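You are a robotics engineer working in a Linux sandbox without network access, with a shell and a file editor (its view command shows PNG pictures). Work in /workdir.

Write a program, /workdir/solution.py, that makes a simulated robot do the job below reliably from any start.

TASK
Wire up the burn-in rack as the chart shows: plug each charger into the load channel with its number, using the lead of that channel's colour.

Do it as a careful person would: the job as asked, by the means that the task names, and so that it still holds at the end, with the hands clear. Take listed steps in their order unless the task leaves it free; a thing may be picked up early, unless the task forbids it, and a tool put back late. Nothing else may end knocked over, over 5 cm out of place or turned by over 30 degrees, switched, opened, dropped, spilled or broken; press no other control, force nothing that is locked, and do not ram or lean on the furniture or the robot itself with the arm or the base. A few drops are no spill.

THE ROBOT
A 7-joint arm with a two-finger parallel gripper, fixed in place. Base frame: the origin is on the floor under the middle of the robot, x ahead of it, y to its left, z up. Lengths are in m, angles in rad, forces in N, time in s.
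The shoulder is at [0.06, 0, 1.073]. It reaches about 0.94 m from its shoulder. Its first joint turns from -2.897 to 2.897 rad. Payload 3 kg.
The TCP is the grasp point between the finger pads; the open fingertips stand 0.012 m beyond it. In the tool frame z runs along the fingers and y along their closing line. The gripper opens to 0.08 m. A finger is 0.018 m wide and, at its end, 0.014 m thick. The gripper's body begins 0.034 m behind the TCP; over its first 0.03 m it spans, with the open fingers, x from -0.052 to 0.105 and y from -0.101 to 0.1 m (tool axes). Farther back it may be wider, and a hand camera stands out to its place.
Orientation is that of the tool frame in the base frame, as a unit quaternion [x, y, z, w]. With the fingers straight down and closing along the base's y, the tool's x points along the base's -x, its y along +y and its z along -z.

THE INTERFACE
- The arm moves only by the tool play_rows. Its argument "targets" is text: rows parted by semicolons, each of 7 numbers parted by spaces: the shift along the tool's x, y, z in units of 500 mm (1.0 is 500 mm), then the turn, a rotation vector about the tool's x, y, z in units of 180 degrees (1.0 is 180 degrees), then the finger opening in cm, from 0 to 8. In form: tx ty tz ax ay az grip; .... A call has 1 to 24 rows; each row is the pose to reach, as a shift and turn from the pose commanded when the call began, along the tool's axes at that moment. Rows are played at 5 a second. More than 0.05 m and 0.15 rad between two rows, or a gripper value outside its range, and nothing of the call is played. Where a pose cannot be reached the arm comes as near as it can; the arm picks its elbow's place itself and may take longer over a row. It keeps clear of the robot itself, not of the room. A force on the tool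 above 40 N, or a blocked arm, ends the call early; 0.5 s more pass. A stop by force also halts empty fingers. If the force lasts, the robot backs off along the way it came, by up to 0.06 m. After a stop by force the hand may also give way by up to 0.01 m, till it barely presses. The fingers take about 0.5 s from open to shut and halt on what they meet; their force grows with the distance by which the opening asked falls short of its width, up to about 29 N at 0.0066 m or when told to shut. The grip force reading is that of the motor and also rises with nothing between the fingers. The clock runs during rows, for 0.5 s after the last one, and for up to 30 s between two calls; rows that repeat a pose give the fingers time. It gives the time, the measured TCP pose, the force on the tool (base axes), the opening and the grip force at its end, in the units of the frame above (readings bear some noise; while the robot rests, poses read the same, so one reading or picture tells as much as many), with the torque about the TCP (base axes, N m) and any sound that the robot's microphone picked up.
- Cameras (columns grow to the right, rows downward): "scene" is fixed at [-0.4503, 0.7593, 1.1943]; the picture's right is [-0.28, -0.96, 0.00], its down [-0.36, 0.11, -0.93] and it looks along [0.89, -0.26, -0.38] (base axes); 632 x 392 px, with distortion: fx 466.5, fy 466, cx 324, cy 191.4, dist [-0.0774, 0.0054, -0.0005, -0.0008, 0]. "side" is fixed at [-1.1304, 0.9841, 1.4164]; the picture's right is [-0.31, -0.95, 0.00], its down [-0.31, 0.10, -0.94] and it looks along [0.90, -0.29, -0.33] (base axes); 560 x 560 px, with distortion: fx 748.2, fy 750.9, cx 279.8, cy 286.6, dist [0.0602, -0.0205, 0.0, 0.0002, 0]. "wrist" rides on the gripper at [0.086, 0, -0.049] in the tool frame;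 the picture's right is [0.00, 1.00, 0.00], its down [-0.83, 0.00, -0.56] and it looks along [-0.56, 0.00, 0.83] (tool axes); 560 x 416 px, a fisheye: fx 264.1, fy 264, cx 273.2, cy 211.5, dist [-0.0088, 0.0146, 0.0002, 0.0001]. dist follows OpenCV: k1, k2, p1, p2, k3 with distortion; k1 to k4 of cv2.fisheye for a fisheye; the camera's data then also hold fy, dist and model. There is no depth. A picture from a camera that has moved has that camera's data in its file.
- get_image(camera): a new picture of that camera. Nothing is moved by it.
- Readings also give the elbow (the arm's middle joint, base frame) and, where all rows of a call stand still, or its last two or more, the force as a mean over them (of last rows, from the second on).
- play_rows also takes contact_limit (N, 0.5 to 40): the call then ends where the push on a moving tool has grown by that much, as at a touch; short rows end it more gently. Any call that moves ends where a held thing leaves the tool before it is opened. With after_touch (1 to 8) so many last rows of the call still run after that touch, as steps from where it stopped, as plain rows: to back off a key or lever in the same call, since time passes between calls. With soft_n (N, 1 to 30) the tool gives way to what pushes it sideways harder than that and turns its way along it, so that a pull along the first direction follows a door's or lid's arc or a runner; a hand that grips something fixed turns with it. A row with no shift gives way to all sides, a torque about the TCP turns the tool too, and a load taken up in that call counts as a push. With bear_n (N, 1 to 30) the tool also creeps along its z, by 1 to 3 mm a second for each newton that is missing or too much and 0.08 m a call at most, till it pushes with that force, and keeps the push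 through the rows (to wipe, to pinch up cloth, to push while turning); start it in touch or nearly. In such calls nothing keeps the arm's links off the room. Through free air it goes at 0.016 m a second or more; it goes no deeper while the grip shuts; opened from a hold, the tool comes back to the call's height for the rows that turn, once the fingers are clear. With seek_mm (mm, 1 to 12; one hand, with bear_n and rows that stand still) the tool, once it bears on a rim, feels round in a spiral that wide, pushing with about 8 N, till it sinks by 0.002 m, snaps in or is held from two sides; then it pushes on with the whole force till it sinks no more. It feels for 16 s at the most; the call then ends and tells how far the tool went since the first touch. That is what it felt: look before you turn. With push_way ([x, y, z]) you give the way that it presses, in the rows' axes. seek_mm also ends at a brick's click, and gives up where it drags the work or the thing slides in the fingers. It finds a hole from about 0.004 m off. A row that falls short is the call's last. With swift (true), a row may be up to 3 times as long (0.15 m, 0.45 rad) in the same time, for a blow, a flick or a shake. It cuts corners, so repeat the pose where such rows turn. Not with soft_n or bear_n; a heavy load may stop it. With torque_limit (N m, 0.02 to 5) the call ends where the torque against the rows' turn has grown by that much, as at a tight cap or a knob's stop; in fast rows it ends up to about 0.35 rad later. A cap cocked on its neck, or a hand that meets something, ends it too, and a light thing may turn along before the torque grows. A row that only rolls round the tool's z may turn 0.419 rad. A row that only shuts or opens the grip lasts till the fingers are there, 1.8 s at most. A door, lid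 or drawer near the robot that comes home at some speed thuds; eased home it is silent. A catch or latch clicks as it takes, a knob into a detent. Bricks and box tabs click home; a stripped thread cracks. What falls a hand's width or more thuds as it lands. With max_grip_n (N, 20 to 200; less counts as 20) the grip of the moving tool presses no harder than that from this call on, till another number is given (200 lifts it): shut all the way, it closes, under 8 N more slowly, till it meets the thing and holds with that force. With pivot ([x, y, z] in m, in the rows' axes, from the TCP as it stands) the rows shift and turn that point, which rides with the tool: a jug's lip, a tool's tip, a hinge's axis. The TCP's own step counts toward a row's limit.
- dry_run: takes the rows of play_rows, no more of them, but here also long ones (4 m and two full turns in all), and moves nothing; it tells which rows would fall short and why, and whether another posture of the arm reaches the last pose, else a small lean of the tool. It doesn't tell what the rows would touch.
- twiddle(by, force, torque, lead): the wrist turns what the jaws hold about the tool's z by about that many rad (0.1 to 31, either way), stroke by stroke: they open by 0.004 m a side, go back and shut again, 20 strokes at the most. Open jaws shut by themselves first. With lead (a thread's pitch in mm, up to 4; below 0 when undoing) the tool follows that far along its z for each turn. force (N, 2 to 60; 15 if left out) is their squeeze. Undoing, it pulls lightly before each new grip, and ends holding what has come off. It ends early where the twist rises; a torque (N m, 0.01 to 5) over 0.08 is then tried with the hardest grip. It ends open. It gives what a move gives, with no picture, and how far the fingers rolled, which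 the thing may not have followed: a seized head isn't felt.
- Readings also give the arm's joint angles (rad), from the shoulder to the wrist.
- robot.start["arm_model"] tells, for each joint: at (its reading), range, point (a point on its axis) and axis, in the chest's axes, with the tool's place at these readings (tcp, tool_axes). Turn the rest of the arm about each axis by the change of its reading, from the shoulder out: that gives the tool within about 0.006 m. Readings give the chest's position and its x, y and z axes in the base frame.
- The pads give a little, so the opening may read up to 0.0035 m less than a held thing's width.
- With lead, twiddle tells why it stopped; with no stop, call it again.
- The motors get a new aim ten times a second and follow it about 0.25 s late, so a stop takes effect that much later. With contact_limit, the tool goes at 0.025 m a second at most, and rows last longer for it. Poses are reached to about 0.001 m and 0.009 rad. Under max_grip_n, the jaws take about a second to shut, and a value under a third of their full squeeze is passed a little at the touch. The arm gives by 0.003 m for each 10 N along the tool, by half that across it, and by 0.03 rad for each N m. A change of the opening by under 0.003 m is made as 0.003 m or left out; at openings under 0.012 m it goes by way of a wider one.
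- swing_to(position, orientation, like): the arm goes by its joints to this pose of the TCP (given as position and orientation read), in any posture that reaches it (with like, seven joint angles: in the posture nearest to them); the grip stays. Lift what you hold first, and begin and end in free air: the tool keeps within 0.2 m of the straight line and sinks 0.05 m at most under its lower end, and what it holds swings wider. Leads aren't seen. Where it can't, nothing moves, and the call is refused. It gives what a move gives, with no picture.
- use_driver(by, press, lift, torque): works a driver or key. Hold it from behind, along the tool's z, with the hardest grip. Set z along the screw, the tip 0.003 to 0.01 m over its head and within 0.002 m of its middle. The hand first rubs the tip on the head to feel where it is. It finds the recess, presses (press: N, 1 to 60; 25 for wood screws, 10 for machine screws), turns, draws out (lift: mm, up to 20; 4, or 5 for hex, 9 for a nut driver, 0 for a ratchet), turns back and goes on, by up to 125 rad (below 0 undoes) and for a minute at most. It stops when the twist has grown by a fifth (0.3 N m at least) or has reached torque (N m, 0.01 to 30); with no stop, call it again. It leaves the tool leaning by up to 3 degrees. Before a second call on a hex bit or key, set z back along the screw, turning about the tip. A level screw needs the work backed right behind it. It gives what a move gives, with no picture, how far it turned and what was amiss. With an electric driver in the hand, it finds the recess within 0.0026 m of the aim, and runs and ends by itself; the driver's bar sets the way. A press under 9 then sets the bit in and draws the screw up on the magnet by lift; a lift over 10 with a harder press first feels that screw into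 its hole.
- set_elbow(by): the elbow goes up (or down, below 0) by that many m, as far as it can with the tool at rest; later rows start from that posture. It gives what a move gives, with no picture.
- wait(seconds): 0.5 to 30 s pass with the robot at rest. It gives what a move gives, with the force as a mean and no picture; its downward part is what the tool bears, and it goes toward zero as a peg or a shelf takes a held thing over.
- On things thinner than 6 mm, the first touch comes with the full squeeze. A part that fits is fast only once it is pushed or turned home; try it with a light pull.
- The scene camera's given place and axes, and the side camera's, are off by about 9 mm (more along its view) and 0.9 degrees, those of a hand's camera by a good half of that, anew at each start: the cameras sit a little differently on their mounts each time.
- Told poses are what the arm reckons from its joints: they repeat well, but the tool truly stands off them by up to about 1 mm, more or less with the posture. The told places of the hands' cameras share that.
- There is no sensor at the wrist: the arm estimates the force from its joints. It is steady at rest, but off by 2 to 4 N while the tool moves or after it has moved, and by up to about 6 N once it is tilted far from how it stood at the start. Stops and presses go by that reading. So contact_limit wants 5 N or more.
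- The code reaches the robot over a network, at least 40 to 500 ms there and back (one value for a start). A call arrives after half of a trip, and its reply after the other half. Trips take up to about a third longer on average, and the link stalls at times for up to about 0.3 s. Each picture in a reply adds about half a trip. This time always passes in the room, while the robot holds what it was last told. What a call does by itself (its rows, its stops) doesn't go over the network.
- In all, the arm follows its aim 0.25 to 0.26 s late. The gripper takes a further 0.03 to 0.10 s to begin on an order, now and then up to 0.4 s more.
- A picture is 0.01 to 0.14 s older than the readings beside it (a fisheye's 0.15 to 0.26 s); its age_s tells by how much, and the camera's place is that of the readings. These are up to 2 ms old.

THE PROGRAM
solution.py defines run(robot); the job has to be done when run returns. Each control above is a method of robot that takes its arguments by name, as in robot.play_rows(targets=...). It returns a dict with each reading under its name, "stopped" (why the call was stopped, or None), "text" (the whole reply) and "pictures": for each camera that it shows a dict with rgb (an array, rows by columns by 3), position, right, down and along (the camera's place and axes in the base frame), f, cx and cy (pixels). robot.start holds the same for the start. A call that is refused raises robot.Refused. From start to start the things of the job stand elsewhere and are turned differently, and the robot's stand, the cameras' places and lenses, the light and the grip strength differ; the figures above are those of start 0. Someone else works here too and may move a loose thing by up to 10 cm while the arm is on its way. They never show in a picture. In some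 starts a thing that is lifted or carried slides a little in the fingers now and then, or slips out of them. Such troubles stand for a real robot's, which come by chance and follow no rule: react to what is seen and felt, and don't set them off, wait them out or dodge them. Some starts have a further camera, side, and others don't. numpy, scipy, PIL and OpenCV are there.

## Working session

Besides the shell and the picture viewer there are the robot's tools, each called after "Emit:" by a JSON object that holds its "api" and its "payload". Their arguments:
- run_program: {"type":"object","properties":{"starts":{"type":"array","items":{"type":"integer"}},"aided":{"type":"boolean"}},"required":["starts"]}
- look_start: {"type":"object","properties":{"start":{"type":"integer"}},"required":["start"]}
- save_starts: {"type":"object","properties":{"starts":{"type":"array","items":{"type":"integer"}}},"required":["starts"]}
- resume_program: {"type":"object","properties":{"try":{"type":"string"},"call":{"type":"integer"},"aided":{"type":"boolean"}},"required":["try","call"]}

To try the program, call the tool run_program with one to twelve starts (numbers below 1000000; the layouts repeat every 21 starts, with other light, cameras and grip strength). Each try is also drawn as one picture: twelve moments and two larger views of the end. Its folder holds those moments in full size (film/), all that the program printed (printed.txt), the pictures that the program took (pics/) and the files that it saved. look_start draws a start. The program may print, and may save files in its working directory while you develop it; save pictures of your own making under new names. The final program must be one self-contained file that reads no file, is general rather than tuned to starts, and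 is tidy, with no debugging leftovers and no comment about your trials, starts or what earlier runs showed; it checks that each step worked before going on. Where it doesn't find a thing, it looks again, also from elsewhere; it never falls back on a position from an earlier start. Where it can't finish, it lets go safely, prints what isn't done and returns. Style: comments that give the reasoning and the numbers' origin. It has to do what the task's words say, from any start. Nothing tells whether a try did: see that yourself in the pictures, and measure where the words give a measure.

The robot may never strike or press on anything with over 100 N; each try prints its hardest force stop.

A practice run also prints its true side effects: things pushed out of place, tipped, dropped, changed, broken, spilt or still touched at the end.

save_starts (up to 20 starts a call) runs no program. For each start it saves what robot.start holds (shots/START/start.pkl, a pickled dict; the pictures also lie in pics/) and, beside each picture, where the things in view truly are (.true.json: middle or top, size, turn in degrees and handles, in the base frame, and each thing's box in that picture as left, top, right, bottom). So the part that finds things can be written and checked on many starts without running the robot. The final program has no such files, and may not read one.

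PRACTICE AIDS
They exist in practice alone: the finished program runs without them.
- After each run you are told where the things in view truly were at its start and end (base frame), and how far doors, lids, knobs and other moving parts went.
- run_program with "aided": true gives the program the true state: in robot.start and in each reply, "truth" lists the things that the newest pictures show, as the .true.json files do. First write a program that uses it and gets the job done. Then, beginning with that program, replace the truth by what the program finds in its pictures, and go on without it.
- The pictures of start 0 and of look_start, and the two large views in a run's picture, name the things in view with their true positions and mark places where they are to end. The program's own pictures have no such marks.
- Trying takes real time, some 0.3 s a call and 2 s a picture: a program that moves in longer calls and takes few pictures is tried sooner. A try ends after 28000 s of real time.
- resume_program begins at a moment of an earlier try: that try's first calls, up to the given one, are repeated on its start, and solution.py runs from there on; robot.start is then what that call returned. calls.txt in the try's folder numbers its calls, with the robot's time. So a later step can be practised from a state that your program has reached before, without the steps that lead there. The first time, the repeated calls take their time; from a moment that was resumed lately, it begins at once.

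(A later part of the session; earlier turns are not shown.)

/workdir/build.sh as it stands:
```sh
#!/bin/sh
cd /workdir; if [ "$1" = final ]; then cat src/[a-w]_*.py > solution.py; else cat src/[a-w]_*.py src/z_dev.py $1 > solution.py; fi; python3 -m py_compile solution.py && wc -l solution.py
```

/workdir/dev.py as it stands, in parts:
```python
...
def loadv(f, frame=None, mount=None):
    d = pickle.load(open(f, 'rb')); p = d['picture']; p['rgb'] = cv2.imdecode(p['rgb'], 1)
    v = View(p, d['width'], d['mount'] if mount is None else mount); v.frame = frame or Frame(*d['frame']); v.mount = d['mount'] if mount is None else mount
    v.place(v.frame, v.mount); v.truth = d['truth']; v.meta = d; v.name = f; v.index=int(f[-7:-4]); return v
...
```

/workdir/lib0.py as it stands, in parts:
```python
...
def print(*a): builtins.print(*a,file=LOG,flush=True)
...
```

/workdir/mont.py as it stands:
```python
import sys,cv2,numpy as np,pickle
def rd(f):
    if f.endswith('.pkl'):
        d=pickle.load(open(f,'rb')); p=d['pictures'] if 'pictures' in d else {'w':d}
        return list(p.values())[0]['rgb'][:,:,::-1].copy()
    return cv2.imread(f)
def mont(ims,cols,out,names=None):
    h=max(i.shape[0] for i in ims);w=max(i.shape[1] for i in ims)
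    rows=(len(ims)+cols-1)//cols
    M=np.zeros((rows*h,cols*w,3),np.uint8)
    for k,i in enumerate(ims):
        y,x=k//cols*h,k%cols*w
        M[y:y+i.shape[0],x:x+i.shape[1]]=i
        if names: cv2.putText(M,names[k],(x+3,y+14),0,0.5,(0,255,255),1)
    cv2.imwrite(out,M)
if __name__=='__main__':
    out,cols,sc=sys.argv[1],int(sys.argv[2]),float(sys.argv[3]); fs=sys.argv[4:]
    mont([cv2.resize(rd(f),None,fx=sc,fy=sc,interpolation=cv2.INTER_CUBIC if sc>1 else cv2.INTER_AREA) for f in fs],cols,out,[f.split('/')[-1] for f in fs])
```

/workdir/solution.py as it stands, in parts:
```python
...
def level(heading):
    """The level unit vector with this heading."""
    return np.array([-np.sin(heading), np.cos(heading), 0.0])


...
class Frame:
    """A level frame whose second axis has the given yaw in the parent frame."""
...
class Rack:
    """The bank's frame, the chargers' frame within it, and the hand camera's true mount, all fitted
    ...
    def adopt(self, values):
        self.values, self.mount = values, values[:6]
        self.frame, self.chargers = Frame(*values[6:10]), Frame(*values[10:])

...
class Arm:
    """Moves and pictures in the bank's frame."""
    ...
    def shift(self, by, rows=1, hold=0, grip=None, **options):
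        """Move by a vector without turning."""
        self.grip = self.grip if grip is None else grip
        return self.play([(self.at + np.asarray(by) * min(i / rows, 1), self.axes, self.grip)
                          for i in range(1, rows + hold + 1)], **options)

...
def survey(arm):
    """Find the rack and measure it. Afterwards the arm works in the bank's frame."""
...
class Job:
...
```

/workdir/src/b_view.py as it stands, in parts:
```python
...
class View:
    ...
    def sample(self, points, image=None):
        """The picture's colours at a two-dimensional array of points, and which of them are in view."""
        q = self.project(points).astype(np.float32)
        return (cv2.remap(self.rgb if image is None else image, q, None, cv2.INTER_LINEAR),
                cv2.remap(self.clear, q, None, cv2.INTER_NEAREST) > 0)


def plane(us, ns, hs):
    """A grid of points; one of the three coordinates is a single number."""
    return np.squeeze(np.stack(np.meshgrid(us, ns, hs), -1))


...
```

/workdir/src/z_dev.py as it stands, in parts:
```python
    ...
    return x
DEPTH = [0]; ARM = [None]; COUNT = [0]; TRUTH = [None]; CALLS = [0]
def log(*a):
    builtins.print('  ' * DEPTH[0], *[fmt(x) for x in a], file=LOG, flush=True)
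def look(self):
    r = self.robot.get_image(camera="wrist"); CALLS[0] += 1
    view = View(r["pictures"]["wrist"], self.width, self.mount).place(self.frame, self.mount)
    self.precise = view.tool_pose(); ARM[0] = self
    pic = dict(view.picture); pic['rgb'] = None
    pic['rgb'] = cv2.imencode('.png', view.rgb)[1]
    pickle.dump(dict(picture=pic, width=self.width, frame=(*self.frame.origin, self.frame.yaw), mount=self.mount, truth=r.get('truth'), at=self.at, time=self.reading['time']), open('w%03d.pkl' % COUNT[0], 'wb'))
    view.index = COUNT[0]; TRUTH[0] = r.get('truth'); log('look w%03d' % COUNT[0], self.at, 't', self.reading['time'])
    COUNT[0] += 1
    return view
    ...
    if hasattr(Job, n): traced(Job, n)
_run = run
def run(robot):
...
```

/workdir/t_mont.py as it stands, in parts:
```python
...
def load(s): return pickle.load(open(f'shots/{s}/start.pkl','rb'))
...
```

```bash
cd /workdir && grep -n -A75 "> plug_barrel 5" runs/016_start0/log.txt | head -90 | cut -c1-220; grep -h "TRUE" runs/016_*/log.txt | cut -c1-150 | sed 's/^ *//'
```

```text
188: > plug_barrel 5 [0.113, -0.19, 0.0] 
189-   > take 5 1 [0.113, -0.19, 0.0] 
190-     > look_for 5 1 [0.113, -0.19, 0.0] 
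191-       #84 t186 8 at [43.8, -130.5, 149.6] miss 1.0 h0.00 t0.00 q7 0.30 F [-0.6, 0.3, -0.3] w 0.0259 
192-       look w023 [0.0438, -0.1298, 0.1497] t 186.3
193-     < look_for ['S', 'P(white barrel [0.0432, -0.2019, 0.0055] h2.98 p0.00 m0.09)']
194-     > best_grip - P(white barrel [0.0432, -0.2019, 0.0055] h2.98 p0.00 m0.09) True 
195-     < best_grip G([0.0432, -0.2019, 0.0158] h2.98 t0.00 o0.0230 f0.0038 c0.50)
196-     > look_down G([0.0432, -0.2019, 0.0158] h2.98 t0.00 o0.0230 f0.0038 c0.50) P(white barrel [0.0432, -0.2019, 0.0055] h2.98 p0.00 m0.09) 
197-       #86 t193 24 at [43.1, -202.0, 140.4] miss 0.4 h2.98 t-0.00 q7 -2.58 F [-2.1, 1.3, -0.1] w 0.0302 
198-       #87 t194 4 at [43.4, -202.8, 84.9] miss 1.0 h2.98 t0.01 q7 -2.35 F [-0.8, 1.3, -1.6] w 0.0302 
199-       look w024 [0.0431, -0.2024, 0.0847] t 194.4
200-     < look_down ['S', 'P(white barrel [0.0431, -0.2045, 0.0055] h2.98 p0.00 m0.08)']
201-     > best_grip - P(white barrel [0.0433, -0.202, 0.0086] h2.98 p-0.07 m0.08) True 
202-     < best_grip G([0.0433, -0.202, 0.0158] h2.98 t0.00 o0.0230 f0.0038 c0.65)
203-     > shut_on G([0.0433, -0.202, 0.0158] h2.98 t0.00 o0.0230 f0.0038 c0.65) 0.0101 
204-       #89 t197 3 at [43.5, -201.7, 29.4] miss 0.5 h2.98 t-0.00 q7 -2.18 F [-1.8, 0.9, 0.1] w 0.023 
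205-       #90 t199 8 at [44.0, -201.7, 16.3] miss 0.8 h2.98 t-0.00 q7 -2.15 F [-0.4, -0.4, -0.3] w 0.023 {'contact_limit': 12}
206-       #91 t201 3 at [43.9, -201.8, 16.3] miss 0.1 h2.98 t-0.00 q7 -2.15 F [-0.4, -0.3, -0.5] w 0.0104 
207-   < take P(white barrel [0.0433, -0.202, 0.0086] h2.98 p-0.07 m0.08)
208-   #92 t203 6 at [92.8, -120.3, 110.3] miss 0.5 h2.98 t0.07 q7 -2.55 F [-2.2, 0.1, -1.6] w 0.0104 
209-   #93 t209 24 at [92.6, -59.4, 109.2] miss 1.1 h0.00 t0.07 q7 0.17 F [-0.6, -0.4, -1.0] w 0.0104 
210-   > push_home 5 1 
211-     #94 t211 7 at [93.3, -29.8, 38.3] miss 1.1 h-0.00 t0.07 q7 0.19 F [-1.5, -0.9, -0.5] w 0.0104 
212-     #95 t212 3 at [92.9, -28.0, 38.4] miss 0.9 h0.01 t0.07 q7 0.18 F [-2.0, -1.0, -0.8] w 0.0104 
213-     #96 t218 24 at [94.3, -14.1, 39.1] miss 5.4 h0.00 t0.07 q7 0.18 F [0.3, -16.4, 4.2] w 0.0104 {'contact_limit': 24}
214-     #97 t219 2 at [94.2, -14.2, 39.0] miss 3.9 h0.00 t0.07 q7 0.18 F [0.4, -6.4, 1.0] w 0.0104 
215-     #98 t221 2 at [94.2, -14.4, 39.0] miss 1.9 h0.00 t0.08 q7 0.18 F [1.3, -0.1, -1.1] w 0.0104 
216-     #99 t230 6 at [94.6, -12.2, 39.3] miss 2.2 h0.04 t0.06 q7 0.13 F [-0.6, -9.5, 1.0] w 0.0104 {'bear_n': 22, 'seek_mm': 4} the tool went since the first touch: [0.002, 0.0011, 0.0001] stopped in row 6: it sank and
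217-     #100 t232 2 at [94.6, -12.2, 39.2] miss 1.6 h0.04 t0.06 q7 0.13 F [-1.3, 2.0, -0.9] w 0.0104 
218-     #101 t233 2 at [94.6, -12.4, 39.2] miss 1.8 h0.04 t0.06 q7 0.13 F [-0.8, 5.8, -2.0] w 0.0104 
219-     #102 t243 6 at [94.6, -11.9, 39.3] miss 0.5 h0.05 t0.06 q7 0.13 F [0.2, -9.3, 1.4] w 0.0104 {'bear_n': 22, 'seek_mm': 8} the tool went since the first touch: [0.0004, 0.0003, 0.0] stopped in row 6: it sank and b
220-     #103 t244 2 at [94.6, -11.9, 39.3] miss 1.5 h0.05 t0.06 q7 0.13 F [-0.3, 3.7, -1.6] w 0.0104 
221-   < push_home False
222-   #104 t247 8 at [93.3, -60.8, 109.8] miss 0.9 h0.00 t0.07 q7 0.17 F [-1.8, 0.8, -1.6] w 0.0104 
223-   > put_down [0.0433, -0.182, 0.0086] 2.9842 
224-     #105 t252 24 at [44.9, -176.8, 109.3] miss 1.0 h2.85 t0.07 q7 -2.36 F [-1.3, 0.6, -1.0] w 0.0104 
225-     #106 t253 1 at [43.6, -179.9, 109.6] miss 1.3 h2.98 t0.07 q7 -2.48 F [-1.7, 0.7, -0.6] w 0.0104 
226-     #107 t255 4 at [43.7, -181.4, 29.6] miss 0.3 h2.99 t0.07 q7 -2.32 F [-2.3, 0.2, -0.7] w 0.0104 
227-     #108 t257 8 at [43.1, -181.5, 16.8] miss 1.3 h2.98 t0.07 q7 -2.30 F [-1.1, -0.6, 3.8] w 0.0104 {'contact_limit': 12}
228-     #109 t259 3 at [42.3, -181.3, 16.6] miss 0.8 h2.98 t0.07 q7 -2.29 F [-2.3, -0.1, 3.1] w 0.0209 
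229-     #110 t260 3 at [43.6, -181.6, 75.1] miss 2.0 h2.98 t0.07 q7 -2.40 F [-0.9, 0.5, -1.3] w 0.0212 
230- ! TROUBLE plug_barrel the barrel plug didn't go in
231- > let_go 
232- > scan 
233-   #111 t266 24 at [330.4, -123.7, 169.0] miss 2.2 h0.25 t0.00 q7 -0.50 F [-2.9, 0.8, -0.3] w 0.0302 
234-   #112 t268 4 at [357.3, -120.0, 169.9] miss 0.1 h0.00 t0.01 q7 -0.30 F [-1.9, 0.4, -0.0] w 0.0302 
235-   look w025 [0.3568, -0.1198, 0.1701] t 267.9
236-   #114 t272 8 at [137.7, -120.9, 169.5] miss 1.1 h-0.00 t-0.00 q7 0.10 F [-1.3, 0.2, -0.2] w 0.0302 
237-   look w026 [0.1375, -0.1206, 0.1695] t 271.7
238-   #116 t276 8 at [-82.8, -119.6, 168.9] miss 1.2 h0.00 t-0.00 q7 0.57 F [-1.5, 0.1, -0.6] w 0.0302 
239-   look w027 [-0.0829, -0.1194, 0.1688] t 276.2
240-   #118 t281 8 at [-302.0, -119.5, 169.3] miss 1.1 h0.00 t-0.00 q7 0.92 F [-1.5, -0.5, -0.0] w 0.0302 
241-   look w028 [-0.3024, -0.1195, 0.1695] t 280.9
242- < scan {'[3, 1]': 'P(blue barrel [-0.2656, -0.0423, 0.0055] h-0.29 p0.00 m0.13)', '[4, 0]': 'P(orange flat [0.2257, -0.1021, 0.0045] h0.60 p0.00 m0.05)', '[4, 1]': 'P(orange barrel [0.2593, -0.0798, 0.0055] h0.62 p0
243: > plug_barrel 5 [0.0495, -0.16, 0.0055] 
244-   > take 5 1 [0.0495, -0.16, 0.0055] 
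245-     > look_for 5 1 [0.0495, -0.16, 0.0055] 
246-       #120 t286 13 at [120.1, -102.6, 150.5] miss 2.7 h-0.01 t-0.00 q7 0.18 F [-0.4, 1.0, 0.1] w 0.0302 
247-       look w029 [0.1194, -0.1024, 0.1505] t 286.2
248-     < look_for ['S', 'P(white barrel [0.0493, -0.1601, 0.0055] h2.46 p0.00 m0.10)']
249-     > best_grip - P(white barrel [0.0493, -0.1601, 0.0055] h2.46 p0.00 m0.10) True 
250-     < best_grip G([0.0493, -0.1601, 0.0158] h2.46 t0.00 o0.0230 f0.0038 c0.50)
251-     > look_down G([0.0493, -0.1601, 0.0158] h2.46 t0.00 o0.0230 f0.0038 c0.50) P(white barrel [0.0493, -0.1601, 0.0055] h2.46 p0.00 m0.10) 
252-       #122 t293 24 at [49.4, -160.4, 85.2] miss 0.4 h2.45 t-0.00 q7 -1.82 F [-1.7, 1.0, 0.2] w 0.0302 
253-       look w030 [0.049, -0.1602, 0.085] t 292.6
254-     < look_down ['S', 'P(white barrel [0.0491, -0.1611, 0.0055] h2.36 p0.00 m0.12)']
255-     > best_grip - P(white barrel [0.0501, -0.1602, 0.0078] h2.39 p-0.16 m0.10) True 
256-     < best_grip G([0.0501, -0.1602, 0.0158] h2.39 t0.00 o0.0230 f0.0038 c0.81)
257-     > shut_on G([0.0501, -0.1602, 0.0158] h2.39 t0.00 o0.0230 f0.0038 c0.81) 0.0101 
258-       #124 t295 3 at [50.5, -160.5, 30.0] miss 0.6 h2.39 t0.00 q7 -1.66 F [-0.8, 0.6, 0.5] w 0.0234 
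259-       #125 t298 9 at [49.8, -160.4, 16.2] miss 0.5 h2.39 t0.00 q7 -1.63 F [-1.5, 0.5, 0.2] w 0.0234 {'contact_limit': 12}
260-       #126 t299 3 at [50.0, -160.1, 16.6] miss 0.5 h2.39 t0.00 q7 -1.63 F [-1.1, 0.6, 2.4] w 0.014 
261-     ! TROUBLE shut_on the fingers shut to 0.0140 m
262-   ! TROUBLE take the fingers shut to 0.0140 m
263- ! TROUBLE plug_barrel the fingers shut to 0.0140 m
264- > let_go 
265-   #127 t301 3 at [50.0, -160.1, 16.1] miss 0.5 h2.39 t0.00 q7 -1.63 F [-1.5, 1.1, 1.4] w 0.0252 
266-   #128 t303 3 at [49.9, -160.7, 75.7] miss 0.7 h2.39 t0.00 q7 -1.75 F [-0.5, 1.1, -0.9] w 0.0252 
267- > scan 
268-   #129 t308 24 at [307.4, -120.4, 169.9] miss 0.4 h-0.00 t0.00 q7 -0.18 F [-1.1, 0.2, -0.8] w 0.0302 
269-   look w031 [0.3072, -0.1201, 0.1699] t 308.3
270-   #131 t312 8 at [87.8, -120.0, 170.2] miss 0.6 h0.00 t-0.00 q7 0.22 F [-1.4, 0.5, -0.6] w 0.0302 
271-   look w032 [0.0874, -0.1198, 0.1706] t 312.4
272-   #133 t317 8 at [-133.0, -119.6, 169.1] miss 1.1 h-0.00 t0.00 q7 0.70 F [-1.6, -0.1, -0.9] w 0.0302 
273-   look w033 [-0.133, -0.1191, 0.1693] t 317.0
274-   #135 t321 8 at [-352.0, -119.8, 170.8] miss 1.1 h-0.00 t-0.00 q7 0.98 F [-1.4, 0.1, -0.0] w 0.0302 
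275-   look w034 [-0.3527, -0.1201, 0.1705] t 321.1
276- < scan {'[3, 0]': 'P(blue flat [-0.2782, -0.0193, 0.0045] h-0.58 p0.00 m0.05)', '[4, 0]': 'P(orange flat [0.2267, -0.1025, 0.0045] h0.61 p0.00 m0.07)', '[4, 1]': 'P(orange barrel [0.2592, -0.0793, 0.0055] h0.62 p0.0
277: > plug_barrel 5 [0.049, -0.1593, 0.0055] 
TRUE err [0.6, -0.1, 0.7] pitch 0.0271 0.0 offset [-0.0001, -0.0, 0.0097]
TRUE err [0.3, -0.0, 1.0] pitch 0.046 0.0 offset [-0.0006, -0.0, 0.0091]
TRUE err [-2.3, 0.3, 1.5] pitch 0.0293 0.0 offset [0.0024, 0.0, 0.0065]
TRUE err [0.8, 0.1, 0.8] pitch 0.0691 0.0 offset [0.0005, -0.0, 0.0107]
TRUE err [-1.6, 0.3, 0.4] pitch 0.0033 0.0 offset [0.0, -0.0, 0.0117]
TRUE err [1.2, -0.1, 0.8] pitch 0.0615 0.0 offset [0.0, -0.0, 0.0104]
TRUE err [-0.7, 0.2, 0.7] pitch -0.0397 0.0698 offset [0.0001, -0.0, 0.0062]
TRUE err [0.3, -0.1, 0.8] pitch 0.038 0.0 offset [-0.0, 0.0, 0.0101]
TRUE err [-1.2, -0.3, 0.7] pitch -0.0078 0.0 offset [0.0003, -0.0, 0.0076]
TRUE err [0.4, 0.1, 0.0] pitch 0.0399 0.0 offset [0.0, -0.0, 0.0106]
TRUE err [1.0, 0.1, -0.9] pitch 0.0465 0.0 offset [0.0005, 0.0, 0.0106]
TRUE err [0.9, -0.4, 0.4] pitch 0.0216 0.0 offset [-0.0001, 0.0, 0.0089]
TRUE err [-1.9, -0.1, 0.8] pitch 0.0744 0.0 offset [-0.0008, -0.0, 0.011]
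TRUE err [0.6, 0.2, -1.0] pitch 0.0574 0.0 offset [-0.0004, -0.0, 0.0111]
TRUE err [-1.2, 0.2, 0.7] pitch -0.0186 0.0175 offset [0.0002, 0.0, 0.0098]
TRUE err [0.6, 0.3, -0.4] pitch 0.0318 0.0 offset [-0.0003, -0.0, 0.0113]
TRUE err [-0.9, 0.0, 0.5] pitch -0.0519 0.0524 offset [-0.0004, -0.0, 0.0073]
TRUE err [0.6, 0.5, -0.3] pitch 0.0163 0.0 offset [-0.0002, -0.0, 0.0103]
TRUE err [-1.4, -0.0, -0.4] pitch 0.0148 0.0349 offset [-0.0003, 0.0, 0.0079]
TRUE err [0.6, 0.0, -0.5] pitch 0.0562 0.0 offset [-0.0002, 0.0, 0.0104]
TRUE err [-1.5, 0.8, 0.2] pitch 0.0219 0.0175 offset [-0.0002, -0.0, 0.0072]
```

View /workdir/runs/016_start5/film.png

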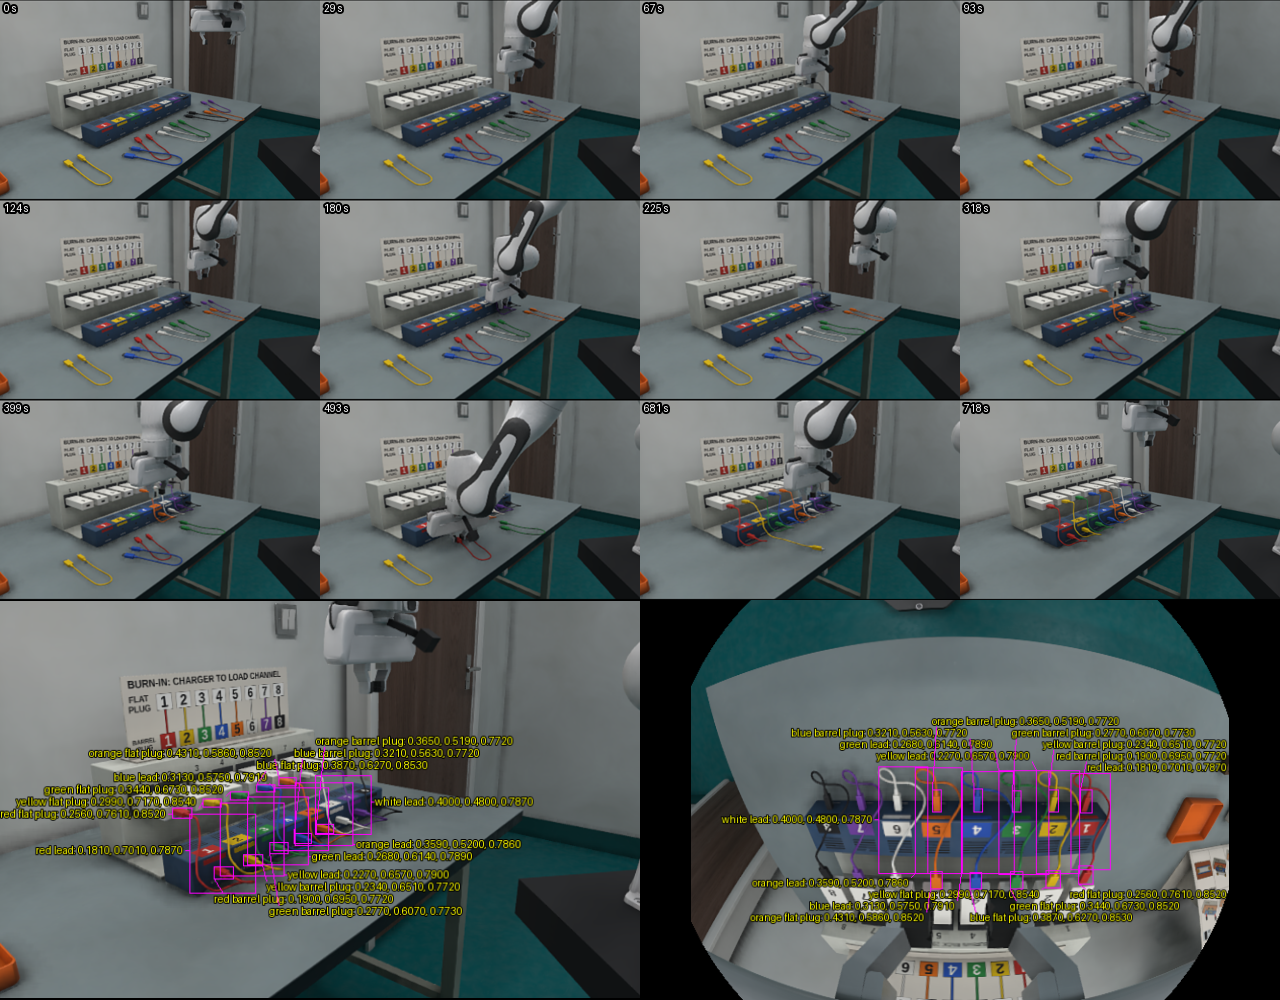

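```bash
cd /workdir && for s in 0 2 5 14; do echo == $s; grep -h -E "contact_limit': 24|seek_mm|> push_home" runs/016_start$s/log.txt | sed 's/^ *//; s/{.contact_limit.: 24}//; s/q7 [-0-9.]*//' | cut -c1-260 | awk '/push_home/{printf "%s %s: ",$3,$4; next}{print}'; done
cat > crop.py <<'E'
exec(open('dev.py').read())
# crop.py dir idx:u:n ...
ims=[]
for a in sys.argv[1:]:
    if a.startswith('runs'): d=a; continue
    i,u,n=a.split(':'); v=loadv(f'{d}/w{int(i):03d}.pkl'); c=np.array([float(u),float(n),0.005])
    G=c+plane(np.arange(-45,45,.25),np.arange(45,-45,-.25),0)*.001
    im=v.sample(G)[0][:,:,::-1].copy(); cv2.putText(im,d[-8:]+' '+i,(3,15),0,.5,(0,255,255),1); ims.append(im)
mont(ims,min(5,len(ims)),'v/a.png')
E
grep -h -B12 "shut to 0.01" runs/016_start2/log.txt | grep -E "look w|< look_down" | head -4;  grep -h -B12 "shut to 0.01" runs/016_start14/log.txt | grep -E "look w|< look_down" | head -4; grep -h -A8 "> plug_barrel" runs/016_start14/log.txt | grep -E "look w|< look_for" | head -4
```

```text
== 0
6 0: #39 t83 24 at [150.3, 89.2, 122.2] miss 6.6 h-0.00 t0.08  F [-1.1, -6.1, 2.7] w 0.0151  heard: snap stopped in row 23: the force on the tool changed by as much as was asked; the commanded pose now lies on the row's line, as far along as the tool got
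6 1: #56 t124 24 at [155.9, -17.2, 41.9] miss 7.2 h-0.00 t0.03  F [-0.8, -1.4, -0.6] w 0.0101  heard: snap stopped in row 23: the force on the tool changed by as much as was asked; the commanded pose now lies on the row's line, as far along as the tool got
5 0: #80 t179 24 at [88.0, 88.8, 122.3] miss 5.1 h-0.00 t0.22  F [2.7, -16.9, 0.5] w 0.0151  heard: snap
5 1: #96 t218 24 at [94.3, -14.1, 39.1] miss 5.4 h0.00 t0.07  F [0.3, -16.4, 4.2] w 0.0104 
#99 t230 6 at [94.6, -12.2, 39.3] miss 2.2 h0.04 t0.06  F [-0.6, -9.5, 1.0] w 0.0104 {'bear_n': 22, 'seek_mm': 4} the tool went since the first touch: [0.002, 0.0011, 0.0001] stopped in row 6: it sank and bears again, or is held from two sides; the commanded p
#102 t243 6 at [94.6, -11.9, 39.3] miss 0.5 h0.05 t0.06  F [0.2, -9.3, 1.4] w 0.0104 {'bear_n': 22, 'seek_mm': 8} the tool went since the first touch: [0.0004, 0.0003, 0.0] stopped in row 6: it sank and bears again, or is held from two sides; the commanded pos
== 2
4 0: #59 t114 24 at [30.8, 78.0, 122.3] miss 5.7 h-0.00 t0.04  F [4.2, -20.4, 8.4] w 0.0152  heard: snap
4 1: #76 t151 24 at [31.0, -14.0, 37.7] miss 7.7 h0.01 t-0.02  F [-0.2, -3.2, 3.2] w 0.0104  heard: snap stopped in row 21: the force on the tool changed by as much as was asked; the commanded pose now lies on the row's line, as far along as the tool got
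3 0: #100 t203 24 at [-31.0, 77.9, 123.4] miss 6.1 h0.00 t0.13  F [2.5, -17.5, 5.3] w 0.0152  heard: snap
3 1: #117 t242 24 at [-31.2, -15.8, 43.0] miss 7.3 h0.00 t-0.01  F [5.5, -21.9, 7.4] w 0.01  heard: snap
0 0: #141 t293 24 at [-217.6, 78.3, 122.9] miss 4.8 h-0.00 t0.14  F [5.3, -14.7, 4.2] w 0.0152  heard: snap
0 1: #158 t332 24 at [-217.4, -15.8, 38.2] miss 6.6 h0.00 t0.03  F [8.8, -22.5, 8.0] w 0.0104  heard: snap stopped in row 24: the force on the tool changed by as much as was asked; the commanded pose now lies on the row's line, as far along as the tool got
1 0: #182 t382 24 at [-155.2, 78.6, 122.5] miss 6.1 h-0.00 t0.05  F [7.2, -19.3, 4.4] w 0.0152  heard: snap
1 1: #199 t419 24 at [-155.3, -15.4, 39.2] miss 7.5 h-0.00 t0.00  F [0.6, -3.4, 0.4] w 0.0104  heard: snap stopped in row 23: the force on the tool changed by as much as was asked; the commanded pose now lies on the row's line, as far along as the tool got
2 0: #223 t468 24 at [-93.4, 78.8, 122.6] miss 5.6 h-0.00 t0.06  F [4.1, -18.0, 3.8] w 0.0152  heard: snap
== 5
7 0: #39 t67 24 at [216.9, 77.3, 122.5] miss 7.0 h-0.00 t0.06  F [0.5, -21.7, 5.1] w 0.0152  heard: snap stopped in row 24: the force on the tool changed by as much as was asked; the commanded pose now lies on the row's line, as far along as the tool got
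7 1: #56 t101 24 at [217.3, -19.2, 42.7] miss 10.2 h0.00 t-0.02  F [-1.0, -2.7, 2.9] w 0.0101  heard: snap stopped in row 20: the force on the tool changed by as much as was asked; the commanded pose now lies on the row's line, as far along as the tool got
6 0: #80 t150 24 at [154.9, 76.0, 121.5] miss 7.1 h-0.01 t0.13  F [1.5, -22.5, 4.0] w 0.0152  heard: snap stopped in row 24: the force on the tool changed by as much as was asked; the commanded pose now lies on the row's line, as far along as the tool got
6 1: #97 t185 24 at [155.0, -17.5, 40.9] miss 7.1 h-0.00 t0.04  F [-0.6, 2.3, 0.8] w 0.0101  heard: snap stopped in row 23: the force on the tool changed by as much as was asked; the commanded pose now lies on the row's line, as far along as the tool got
4 0: #141 t267 24 at [31.0, 78.7, 121.8] miss 4.7 h-0.00 t0.08  F [3.1, -16.8, 6.4] w 0.0152  heard: snap
4 1: #158 t299 24 at [31.2, -26.3, 42.9] miss 16.8 h-0.00 t0.02  F [-1.1, -1.7, 4.0] w 0.0101  stopped in row 13: the force on the tool changed by as much as was asked; the commanded pose now lies on the row's line, as far along as the tool got
#161 t305 6 at [30.8, -17.6, 44.5] miss 10.3 h-0.00 t-0.01  F [0.2, -10.0, 3.1] w 0.0101 {'bear_n': 22, 'seek_mm': 4} the tool went since the first touch: [0.0059, 0.0062, 0.0017] heard: snap stopped in row 6: it sank and bears again, or is held from two sides
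5 0: #185 t352 24 at [93.1, 79.0, 120.7] miss 5.0 h-0.00 t0.13  F [-1.0, -11.9, 1.7] w 0.0152  heard: snap
5 1: #202 t387 24 at [93.2, -15.9, 41.6] miss 5.9 h0.00 t0.01  F [2.2, -19.3, 5.5] w 0.0101  heard: snap
3 0: #226 t432 24 at [-31.3, 77.2, 123.0] miss 6.0 h-0.01 t0.13  F [2.4, -20.3, 5.8] w 0.0152  heard: snap stopped in row 24: the force on the tool changed by as much as was asked; the commanded pose now lies on the row's line, as far along as the tool got
3 1: #243 t468 24 at [-31.0, -15.7, 42.0] miss 7.2 h-0.01 t0.01  F [-0.3, -0.1, 1.0] w 0.0101  heard: snap stopped in row 23: the force on the tool changed by as much as was asked; the commanded pose now lies on the row's line, as far along as the tool got
0 0: #267 t510 24 at [-217.4, 77.6, 123.2] miss 5.1 h-0.00 t0.16  F [6.0, -15.8, 5.3] w 0.0152  heard: snap
0 1: #284 t546 24 at [-217.3, -16.5, 39.0] miss 6.6 h-0.00 t0.05  F [-0.3, 0.6, 1.9] w 0.0101  heard: snap stopped in row 23: the force on the tool changed by as much as was asked; the commanded pose now lies on the row's line, as far along as the tool got
2 0: #308 t587 24 at [-93.1, 78.4, 122.1] miss 5.4 h-0.00 t0.08  F [4.3, -17.0, 2.8] w 0.0152  heard: snap
2 1: #325 t620 24 at [-93.0, -24.2, 39.9] miss 15.0 h0.00 t-0.03  F [1.4, -5.1, 4.7] w 0.0101  stopped in row 13: the force on the tool changed by as much as was asked; the commanded pose now lies on the row's line, as far along as the tool got
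#328 t625 6 at [-93.1, -15.7, 39.8] miss 10.6 h-0.00 t-0.03  F [-0.5, -8.4, 2.4] w 0.0101 {'bear_n': 22, 'seek_mm': 4} the tool went since the first touch: [0.0061, 0.0062, 0.0003] heard: snap stopped in row 6: it sank and bears again, or is held from two side
1 0: #352 t668 24 at [-155.5, 70.1, 122.9] miss 13.4 h-0.00 t0.13  F [-1.3, -6.4, 3.7] w 0.0152  stopped in row 16: the force on the tool changed by as much as was asked; the commanded pose now lies on the row's line, as far along as the tool got
#355 t676 6 at [-155.0, 78.7, 123.2] miss 10.8 h0.00 t0.11  F [-1.6, -7.0, 1.3] w 0.0152 {'bear_n': 22, 'seek_mm': 4} the tool went since the first touch: [0.0051, 0.0049, 0.0004] heard: snap stopped in row 6: it sank and bears again, or is held from two sides
1 1: #372 t711 24 at [-155.0, -15.9, 39.0] miss 7.5 h-0.00 t-0.02  F [2.0, -4.7, 3.6] w 0.0101  heard: snap stopped in row 22: the force on the tool changed by as much as was asked; the commanded pose now lies on the row's line, as far along as the tool got
== 14
7 0: #39 t68 24 at [216.6, 67.9, 124.0] miss 16.0 h-0.00 t0.10  F [0.4, -1.1, 1.5] w 0.0152  stopped in row 13: the force on the tool changed by as much as was asked; the commanded pose now lies on the row's line, as far along as the tool got
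#42 t77 6 at [217.4, 76.6, 124.1] miss 9.7 h0.01 t0.04  F [1.3, -10.1, 1.0] w 0.0152 {'bear_n': 22, 'seek_mm': 4} the tool went since the first touch: [0.0055, 0.0049, 0.0009] heard: snap stopped in row 6: it sank and bears again, or is held from two sides; th
7 1: #59 t113 24 at [217.3, -16.2, 41.6] miss 10.2 h-0.00 t0.04  F [4.4, -3.3, 1.4] w 0.0101  heard: snap stopped in row 20: the force on the tool changed by as much as was asked; the commanded pose now lies on the row's line, as far along as the tool got
6 0: #83 t163 24 at [155.1, 77.8, 123.3] miss 5.7 h-0.00 t0.10  F [3.6, -20.8, 6.0] w 0.0152  heard: snap stopped in row 24: the force on the tool changed by as much as was asked; the commanded pose now lies on the row's line, as far along as the tool got
6 1: #100 t199 24 at [155.5, -18.0, 40.4] miss 9.7 h-0.00 t-0.01  F [3.0, -6.2, 2.6] w 0.0101  stopped in row 20: the force on the tool changed by as much as was asked; the commanded pose now lies on the row's line, as far along as the tool got
#103 t213 6 at [156.2, -17.5, 40.8] miss 1.0 h0.02 t-0.03  F [0.2, -9.1, -0.4] w 0.0101 {'bear_n': 22, 'seek_mm': 4} the tool went since the first touch: [0.0009, -0.0002, 0.0006] stopped in row 6: it sank and bears again, or is held from two sides; the comman
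#106 t223 6 at [156.3, -17.5, 41.0] miss 0.7 h0.03 t-0.05  F [1.4, -8.6, -0.0] w 0.0101 {'bear_n': 22, 'seek_mm': 8} the tool went since the first touch: [0.0005, 0.0004, 0.0] stopped in row 6: it sank and bears again, or is held from two sides; the commanded 
6 1: #193 t402 24 at [156.4, -26.4, 39.5] miss 16.9 h-0.00 t-0.02  F [1.8, -4.9, 0.4] w 0.0099  stopped in row 13: the force on the tool changed by as much as was asked; the commanded pose now lies on the row's line, as far along as the tool got
#196 t408 6 at [155.3, -19.2, 43.6] miss 7.1 h0.01 t-0.06  F [1.6, -9.6, 2.9] w 0.0099 {'bear_n': 22, 'seek_mm': 4} the tool went since the first touch: [0.0045, 0.004, 0.0014] stopped in row 6: it sank and bears again, or is held from two sides; the commanded
#199 t416 6 at [154.8, -19.2, 44.1] miss 0.9 h-0.01 t-0.07  F [0.7, -8.3, 0.6] w 0.0099 {'bear_n': 22, 'seek_mm': 8} the tool went since the first touch: [-0.0004, 0.0005, 0.0004] stopped in row 6: it sank and bears again, or is held from two sides; the comman
6 1: #228 t480 24 at [155.3, -18.7, 42.0] miss 9.5 h-0.00 t0.00  F [1.2, -2.8, 2.9] w 0.0099  stopped in row 20: the force on the tool changed by as much as was asked; the commanded pose now lies on the row's line, as far along as the tool got
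#231 t499 6 at [155.6, -17.8, 43.6] miss 2.0 h0.01 t-0.05  F [1.3, -8.3, -0.0] w 0.0099 {'bear_n': 22, 'seek_mm': 4} the tool went since the first touch: [0.0009, 0.0001, 0.0016]
#234 t508 6 at [155.3, -17.7, 43.8] miss 0.5 h-0.00 t-0.06  F [0.6, -8.1, -0.3] w 0.0099 {'bear_n': 22, 'seek_mm': 8} the tool went since the first touch: [-0.0001, 0.0004, 0.0003] stopped in row 6: it sank and bears again, or is held from two sides; the comma
       look w054 [-0.0645, -0.201, 0.0848] t 482.7
     < look_down ['S', 'P(green barrel [-0.0643, -0.2019, 0.0055] h-2.88 p0.00 m0.16)']
       look w060 [-0.0639, -0.1977, 0.0851] t 520.7
     < look_down ['S', 'P(green barrel [-0.0642, -0.1986, 0.0055] h-2.95 p0.00 m0.13)']
       look w030 [0.1667, -0.1493, 0.085] t 269.9
     < look_down ['S', 'P(purple barrel [0.1662, -0.1492, 0.0055] h2.79 p0.00 m0.18)']
       look w036 [0.1671, -0.1483, 0.085] t 307.6
     < look_down ['S', 'P(purple barrel [0.1671, -0.1492, 0.0055] h2.78 p0.00 m0.18)']
       look w015 [0.1677, -0.1301, 0.1502] t 83.1
     < look_for ['S', 'P(black barrel [0.1949, -0.1712, 0.0055] h-3.07 p0.00 m0.08)']
       look w023 [0.1047, -0.1301, 0.1509] t 169.6
     < look_for ['S', 'P(purple barrel [0.1662, -0.1742, 0.0055] h-2.91 p0.00 m0.07)']
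```

```bash
cd /workdir && python3 crop.py runs/016_start0 23:0.043:-0.2 24:0.043:-0.2 29:0.049:-0.16 30:0.049:-0.16 runs/016_start2 53:-0.064:-0.2 54:-0.064:-0.2 runs/016_start14 23:0.166:-0.174 24:0.166:-0.174 29:0.166:-0.149 30:0.166:-0.149; grep -A24 "> plug_barrel 6" runs/016_start14/log.txt | head -34 | cut -c1-200
```

```text
 > plug_barrel 6 [0.175, -0.19, 0.0] 
   > take 6 1 [0.175, -0.19, 0.0] 
     > look_for 6 1 [0.175, -0.19, 0.0] 
       #87 t170 8 at [105.0, -130.0, 150.7] miss 0.8 h0.00 t0.00 q7 0.29 F [1.1, 0.6, -0.7] w 0.026 
       look w023 [0.1047, -0.1301, 0.1509] t 169.6
     < look_for ['S', 'P(purple barrel [0.1662, -0.1742, 0.0055] h-2.91 p0.00 m0.07)']
     > best_grip - P(purple barrel [0.1662, -0.1742, 0.0055] h-2.91 p0.00 m0.07) True 
     < best_grip G([0.1662, -0.1742, 0.013] h3.37 t0.00 o0.0230 f0.0010 c0.00)
     > look_down G([0.1662, -0.1742, 0.013] h3.37 t0.00 o0.0230 f0.0010 c0.00) P(purple barrel [0.1662, -0.1742, 0.0055] h-2.91 p0.00 m0.07) 
       #89 t175 24 at [160.0, -169.2, 141.1] miss 0.6 h3.00 t0.01 q7 -2.82 F [1.1, 0.4, -0.6] w 0.0301 
       #90 t177 7 at [166.5, -174.2, 84.8] miss 0.3 h3.37 t0.00 q7 -3.19 F [0.8, 0.1, 0.4] w 0.0301 
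       look w024 [0.166, -0.1742, 0.0849] t 177.4
     < look_down ['S', 'P(purple barrel [0.166, -0.1739, 0.0055] h-2.91 p0.00 m0.08)']
     > best_grip - P(purple barrel [0.166, -0.174, 0.0058] h-2.91 p0.01 m0.08) True 
     < best_grip G([0.166, -0.174, 0.013] h3.37 t0.00 o0.0230 f0.0010 c0.03)
     > shut_on G([0.166, -0.174, 0.013] h3.37 t0.00 o0.0230 f0.0010 c0.03) 0.0101 
       #92 t179 3 at [166.0, -174.0, 26.5] miss 0.5 h3.37 t0.00 q7 -3.25 F [0.8, -0.3, 1.3] w 0.023 
       #93 t181 8 at [166.3, -174.2, 13.4] miss 0.6 h3.37 t0.00 q7 -3.27 F [0.6, -0.9, 0.2] w 0.023 {'contact_limit': 12}
       #94 t183 3 at [166.3, -174.2, 13.7] miss 0.3 h3.37 t0.00 q7 -3.27 F [0.7, -1.0, 0.8] w 0.0101 
   < take P(purple barrel [0.166, -0.174, 0.0058] h-2.91 p0.01 m0.08)
   #95 t184 5 at [155.4, -120.7, 110.3] miss 0.9 h3.37 t-0.01 q7 -3.20 F [-0.1, 0.2, 0.8] w 0.0101 
   #96 t190 24 at [154.4, -65.8, 110.3] miss 1.2 h0.38 t-0.01 q7 -0.38 F [1.4, 0.1, 0.6] w 0.0101 
   #97 t191 3 at [154.8, -60.3, 109.0] miss 1.0 h-0.00 t-0.01 q7 -0.04 F [1.2, -0.9, 0.1] w 0.0101 
   > push_home 6 1 
     #98 t193 7 at [155.5, -28.3, 39.3] miss 0.9 h-0.00 t-0.01 q7 -0.18 F [1.9, -0.1, 0.2] w 0.0101 
--
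 > plug_barrel 6 [0.1671, -0.1474, 0.0055] 
   > take 6 1 [0.1671, -0.1474, 0.0055] 
     > look_for 6 1 [0.1671, -0.1474, 0.0055] 
       #124 t263 16 at [237.5, -90.3, 150.1] miss 2.9 h-0.01 t-0.00 q7 -0.00 F [0.2, -0.4, 0.7] w 0.0301 
       look w029 [0.2371, -0.0902, 0.1501] t 262.9
     < look_for ['S', 'P(purple barrel [0.166, -0.1486, 0.0055] h2.80 p0.00 m0.09)']
     > best_grip - P(purple barrel [0.166, -0.1486, 0.0055] h2.80 p0.00 m0.09) True 
     < best_grip G([0.166, -0.1486, 0.013] h2.80 t0.00 o0.0230 f0.0010 c0.00)
```

View /workdir/v/a.png

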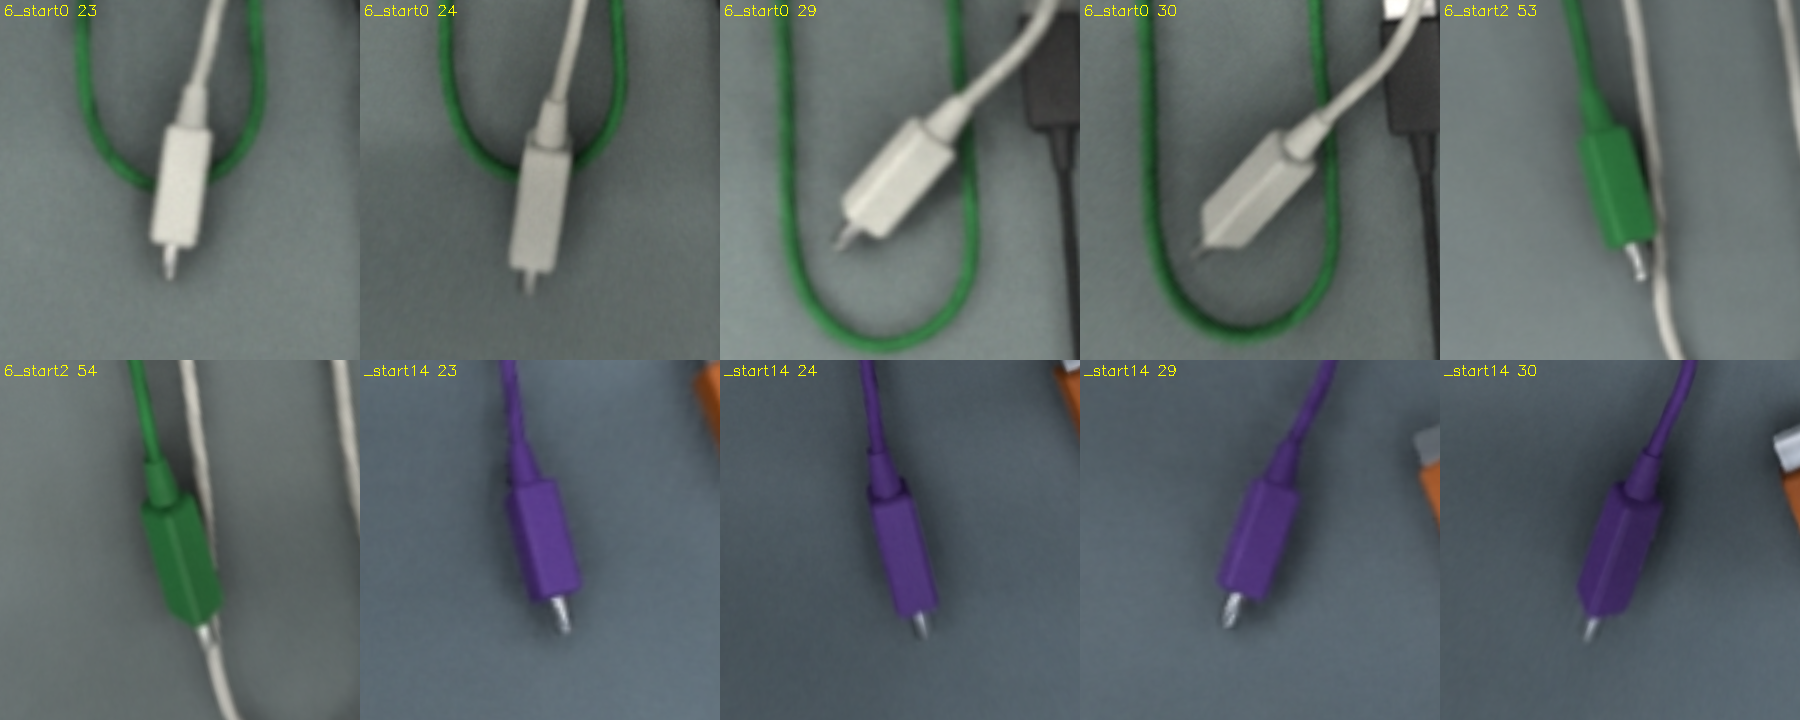

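```bash
cd /workdir && python3 - <<'E'
import pickle
d=pickle.load(open('shots/0/start.pkl','rb')); print(d['arm_model']['range'], d['arm_model']['point'][0], d['chest position'])
E
cat > mkres.py <<'E'
# mkres.py rundir body.py : builds solution.py that restores the survey of that run and then runs body
import sys,pickle,glob,subprocess,numpy as np,re
d=pickle.load(open(sorted(glob.glob(sys.argv[1]+'/w*.pkl'))[-1],'rb'))
s=int(sys.argv[1].split('start')[1])
st=pickle.load(open(f'shots/{s%21}/start.pkl','rb'))
ch=d.get('chargers',(0,0.1,0,np.pi/2))
open('/tmp/x_res.py','w').write(f'''
def run(robot):
    robot.start.setdefault('arm_model', {dict(range=st['arm_model']['range'],point=st['arm_model']['point'])!r})
    robot.start.setdefault('chest position', {st['chest position']!r})
    arm = Arm(robot); ARM[0] = arm
    rack = Rack(Frame(*{[float(x) for x in d['frame']]})); rack.adopt(np.array({[float(x) for x in (*d['mount'],*d['frame'],*ch)]}))
    arm.frame, arm.mount = rack.frame, rack.mount
    job = Job(arm, rack); RACK[0] = rack
    arm.grip = 0.0 if arm.reading['finger_force'] > 10 else arm.width
'''+''.join('    '+l for l in open(sys.argv[2])))
subprocess.run(['./build.sh','/tmp/x_res.py'])
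E
python3 - <<'E'
s=open('/workdir/src/z_dev.py').read()
s=s.replace("mount=self.mount, truth","chargers=tuple(RACK[0].values[10:]) if RACK[0] else (0,0.1,0,np.pi/2), mount=self.mount, truth").replace("DEPTH = [0];","RACK = [None]; DEPTH = [0];")
s=s.replace("_run = run","_survey = survey\ndef survey(arm):\n    RACK[0] = _survey(arm); log('rack', RACK[0].values, RACK[0].miss, RACK[0].count); return RACK[0]\n_run = run")
open('/workdir/src/z_dev.py','w').write(s)
E
cat > /tmp/b.py <<'E'
way = level(0.0)
arm.look()
for i in range(9):
    arm.heard = ""
    arm.shift(way * (0.008 if i == 0 else 0.0022), rows=10 if i == 0 else 3, hold=2)
    arm.look()
    if "snap" in arm.heard: break
print(open('log.txt').read() if 0 else '')
E
python3 mkres.py runs/016_start0 /tmp/b.py; sed -n 93,97p runs/016_start0/calls.txt
```

```text
[[-2.86234, 2.86234], [-1.72788, 1.72788], [-2.86234, 2.86234], [0.10472, 3.03687], [-2.86234, 2.86234], [-0.57596, 3.12414], [-3.64774, 2.07694]] [0.06, 0.0, 0.0] [0.0002, -0.0, 1.073]
1199 solution.py
93 208.6 s play_rows
94 210.9 s play_rows
95 212.4 s play_rows
96 218.1 s play_rows
97 219.4 s play_rows
```

Emit:
{"api": "resume_program", "payload": {"try": "016_start0", "call": 95}}

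```text
start 0: the program ran to its end; ended at 237 s after 19 calls; force stops 0; side effects: bi white lead b is still touched; bi white lead is still touched; bi purple lead is still touched; picture: runs/017_start0/film.png
truly, at the start (base frame, m): red lead middle [0.182, 0.518, 0.742]; red flat plug middle [0.25, 0.582, 0.745], turned -59.0 degrees; red barrel plug middle [0.271, 0.548, 0.745], turned -59.0 degrees; yellow lead middle [0.147, 0.742, 0.742]; yellow flat plug middle [0.154, 0.835, 0.745], turned -17.0 degrees; yellow barrel plug middle [0.192, 0.824, 0.745], turned -17.0 degrees; green lead middle [0.352, 0.425, 0.742]; green flat plug middle [0.401, 0.505, 0.745], turned -44.0 degrees; green barrel plug middle [0.43, 0.477, 0.745], turned -44.0 degrees; blue lead middle [0.124, 0.698, 0.744]; blue flat plug middle [0.214, 0.735, 0.745], turned -77.0 degrees; blue barrel plug middle [0.207, 0.71, 0.745], turned -62.0 degrees; orange lead middle [0.516, 0.226, 0.742]; orange flat plug middle [0.511, 0.32, 0.745], turned -10.0 degrees; orange barrel plug middle [0.551, 0.313, 0.745], turned -10.0 degrees; white lead middle [0.297, 0.492, 0.742]
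truly, at the end (base frame, m): red lead middle [0.182, 0.518, 0.742]; red flat plug middle [0.25, 0.582, 0.745], turned -59.0 degrees; red barrel plug middle [0.271, 0.548, 0.745], turned -59.0 degrees; yellow lead middle [0.147, 0.742, 0.742]; yellow flat plug middle [0.154, 0.835, 0.745], turned -17.0 degrees; yellow barrel plug middle [0.192, 0.824, 0.745], turned -17.0 degrees; green lead middle [0.352, 0.425, 0.742]; green flat plug middle [0.401, 0.505, 0.745], turned -44.0 degrees; green barrel plug middle [0.43, 0.477, 0.745], turned -44.0 degrees; blue lead middle [0.124, 0.698, 0.744]; blue flat plug middle [0.214, 0.735, 0.745], turned -77.0 degrees; blue barrel plug middle [0.207, 0.71, 0.745], turned -62.0 degrees; orange lead middle [0.516, 0.226, 0.742]; orange flat plug middle [0.511, 0.32, 0.745], turned -10.0 degrees; orange barrel plug middle [0.551, 0.313, 0.745], turned -10.0 degrees; white lead middle [0.483, 0.476, 0.783]
```

```bash
cd /workdir && cat runs/017_start0/log.txt | cut -c1-200; cat > hand.py <<'E'
exec(open('dev.py').read())
ims=[]
for a in sys.argv[1:]:
    if a.startswith('runs'): d=a; continue
    v=loadv(f'{d}/w{int(a):03d}.pkl'); im=cv2.resize(v.rgb[230:380,200:350][::-1,::-1,::-1],None,fx=2.4,fy=2.4,interpolation=cv2.INTER_CUBIC)
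    cv2.putText(im,d[-8:]+' '+a,(3,15),0,.5,(0,255,255),1); ims.append(im)
mont(ims,min(5,len(ims)),'v/a.png')
E
python3 hand.py runs/017_start0 0 1 2 3 4 5 6 7 8 9
```

```text
 look w000 [0.0924, -0.0276, 0.0389] t 212.4
 #2 t216 12 at [92.8, -20.2, 39.0] miss 0.7 h0.01 t0.07 q7 0.18 F [-1.9, -1.5, -0.4] w 0.0104 
 look w001 [0.0924, -0.0201, 0.0392] t 216.4
 #4 t219 5 at [94.2, -18.3, 39.1] miss 1.9 h0.00 t0.07 q7 0.18 F [0.5, -3.9, 0.6] w 0.0104 
 look w002 [0.0937, -0.0181, 0.0392] t 218.8
 #6 t221 5 at [93.9, -17.3, 39.3] miss 1.5 h0.00 t0.07 q7 0.18 F [0.6, -6.4, 1.7] w 0.0104 
 look w003 [0.0936, -0.0171, 0.0393] t 221.3
 #8 t224 5 at [94.0, -16.1, 39.2] miss 1.3 h0.00 t0.07 q7 0.18 F [-0.1, -8.3, 2.7] w 0.0104 
 look w004 [0.0937, -0.0159, 0.0393] t 223.7
 #10 t226 5 at [94.0, -14.8, 39.0] miss 1.3 h0.00 t0.07 q7 0.18 F [0.4, -13.4, 5.9] w 0.0104 
 look w005 [0.0937, -0.0147, 0.0391] t 226.2
 #12 t229 5 at [94.0, -14.1, 39.0] miss 1.7 h0.00 t0.07 q7 0.18 F [-0.3, -16.2, 5.1] w 0.0104 
 look w006 [0.0937, -0.0139, 0.0393] t 228.7
 #14 t231 5 at [94.2, -12.4, 39.0] miss 0.9 h0.01 t0.07 q7 0.17 F [0.9, -20.5, 6.1] w 0.0104 
 look w007 [0.0939, -0.0122, 0.0391] t 231.1
 #16 t234 5 at [94.2, -12.2, 39.0] miss 2.1 h0.01 t0.06 q7 0.17 F [0.4, -25.1, 7.1] w 0.0104 
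 look w008 [0.0937, -0.012, 0.0392] t 233.5
 #18 t236 5 at [94.2, -11.8, 39.0] miss 2.1 h0.01 t0.06 q7 0.16 F [0.5, -32.0, 9.2] w 0.0104 
 look w009 [0.0938, -0.0116, 0.0393] t 235.9
```

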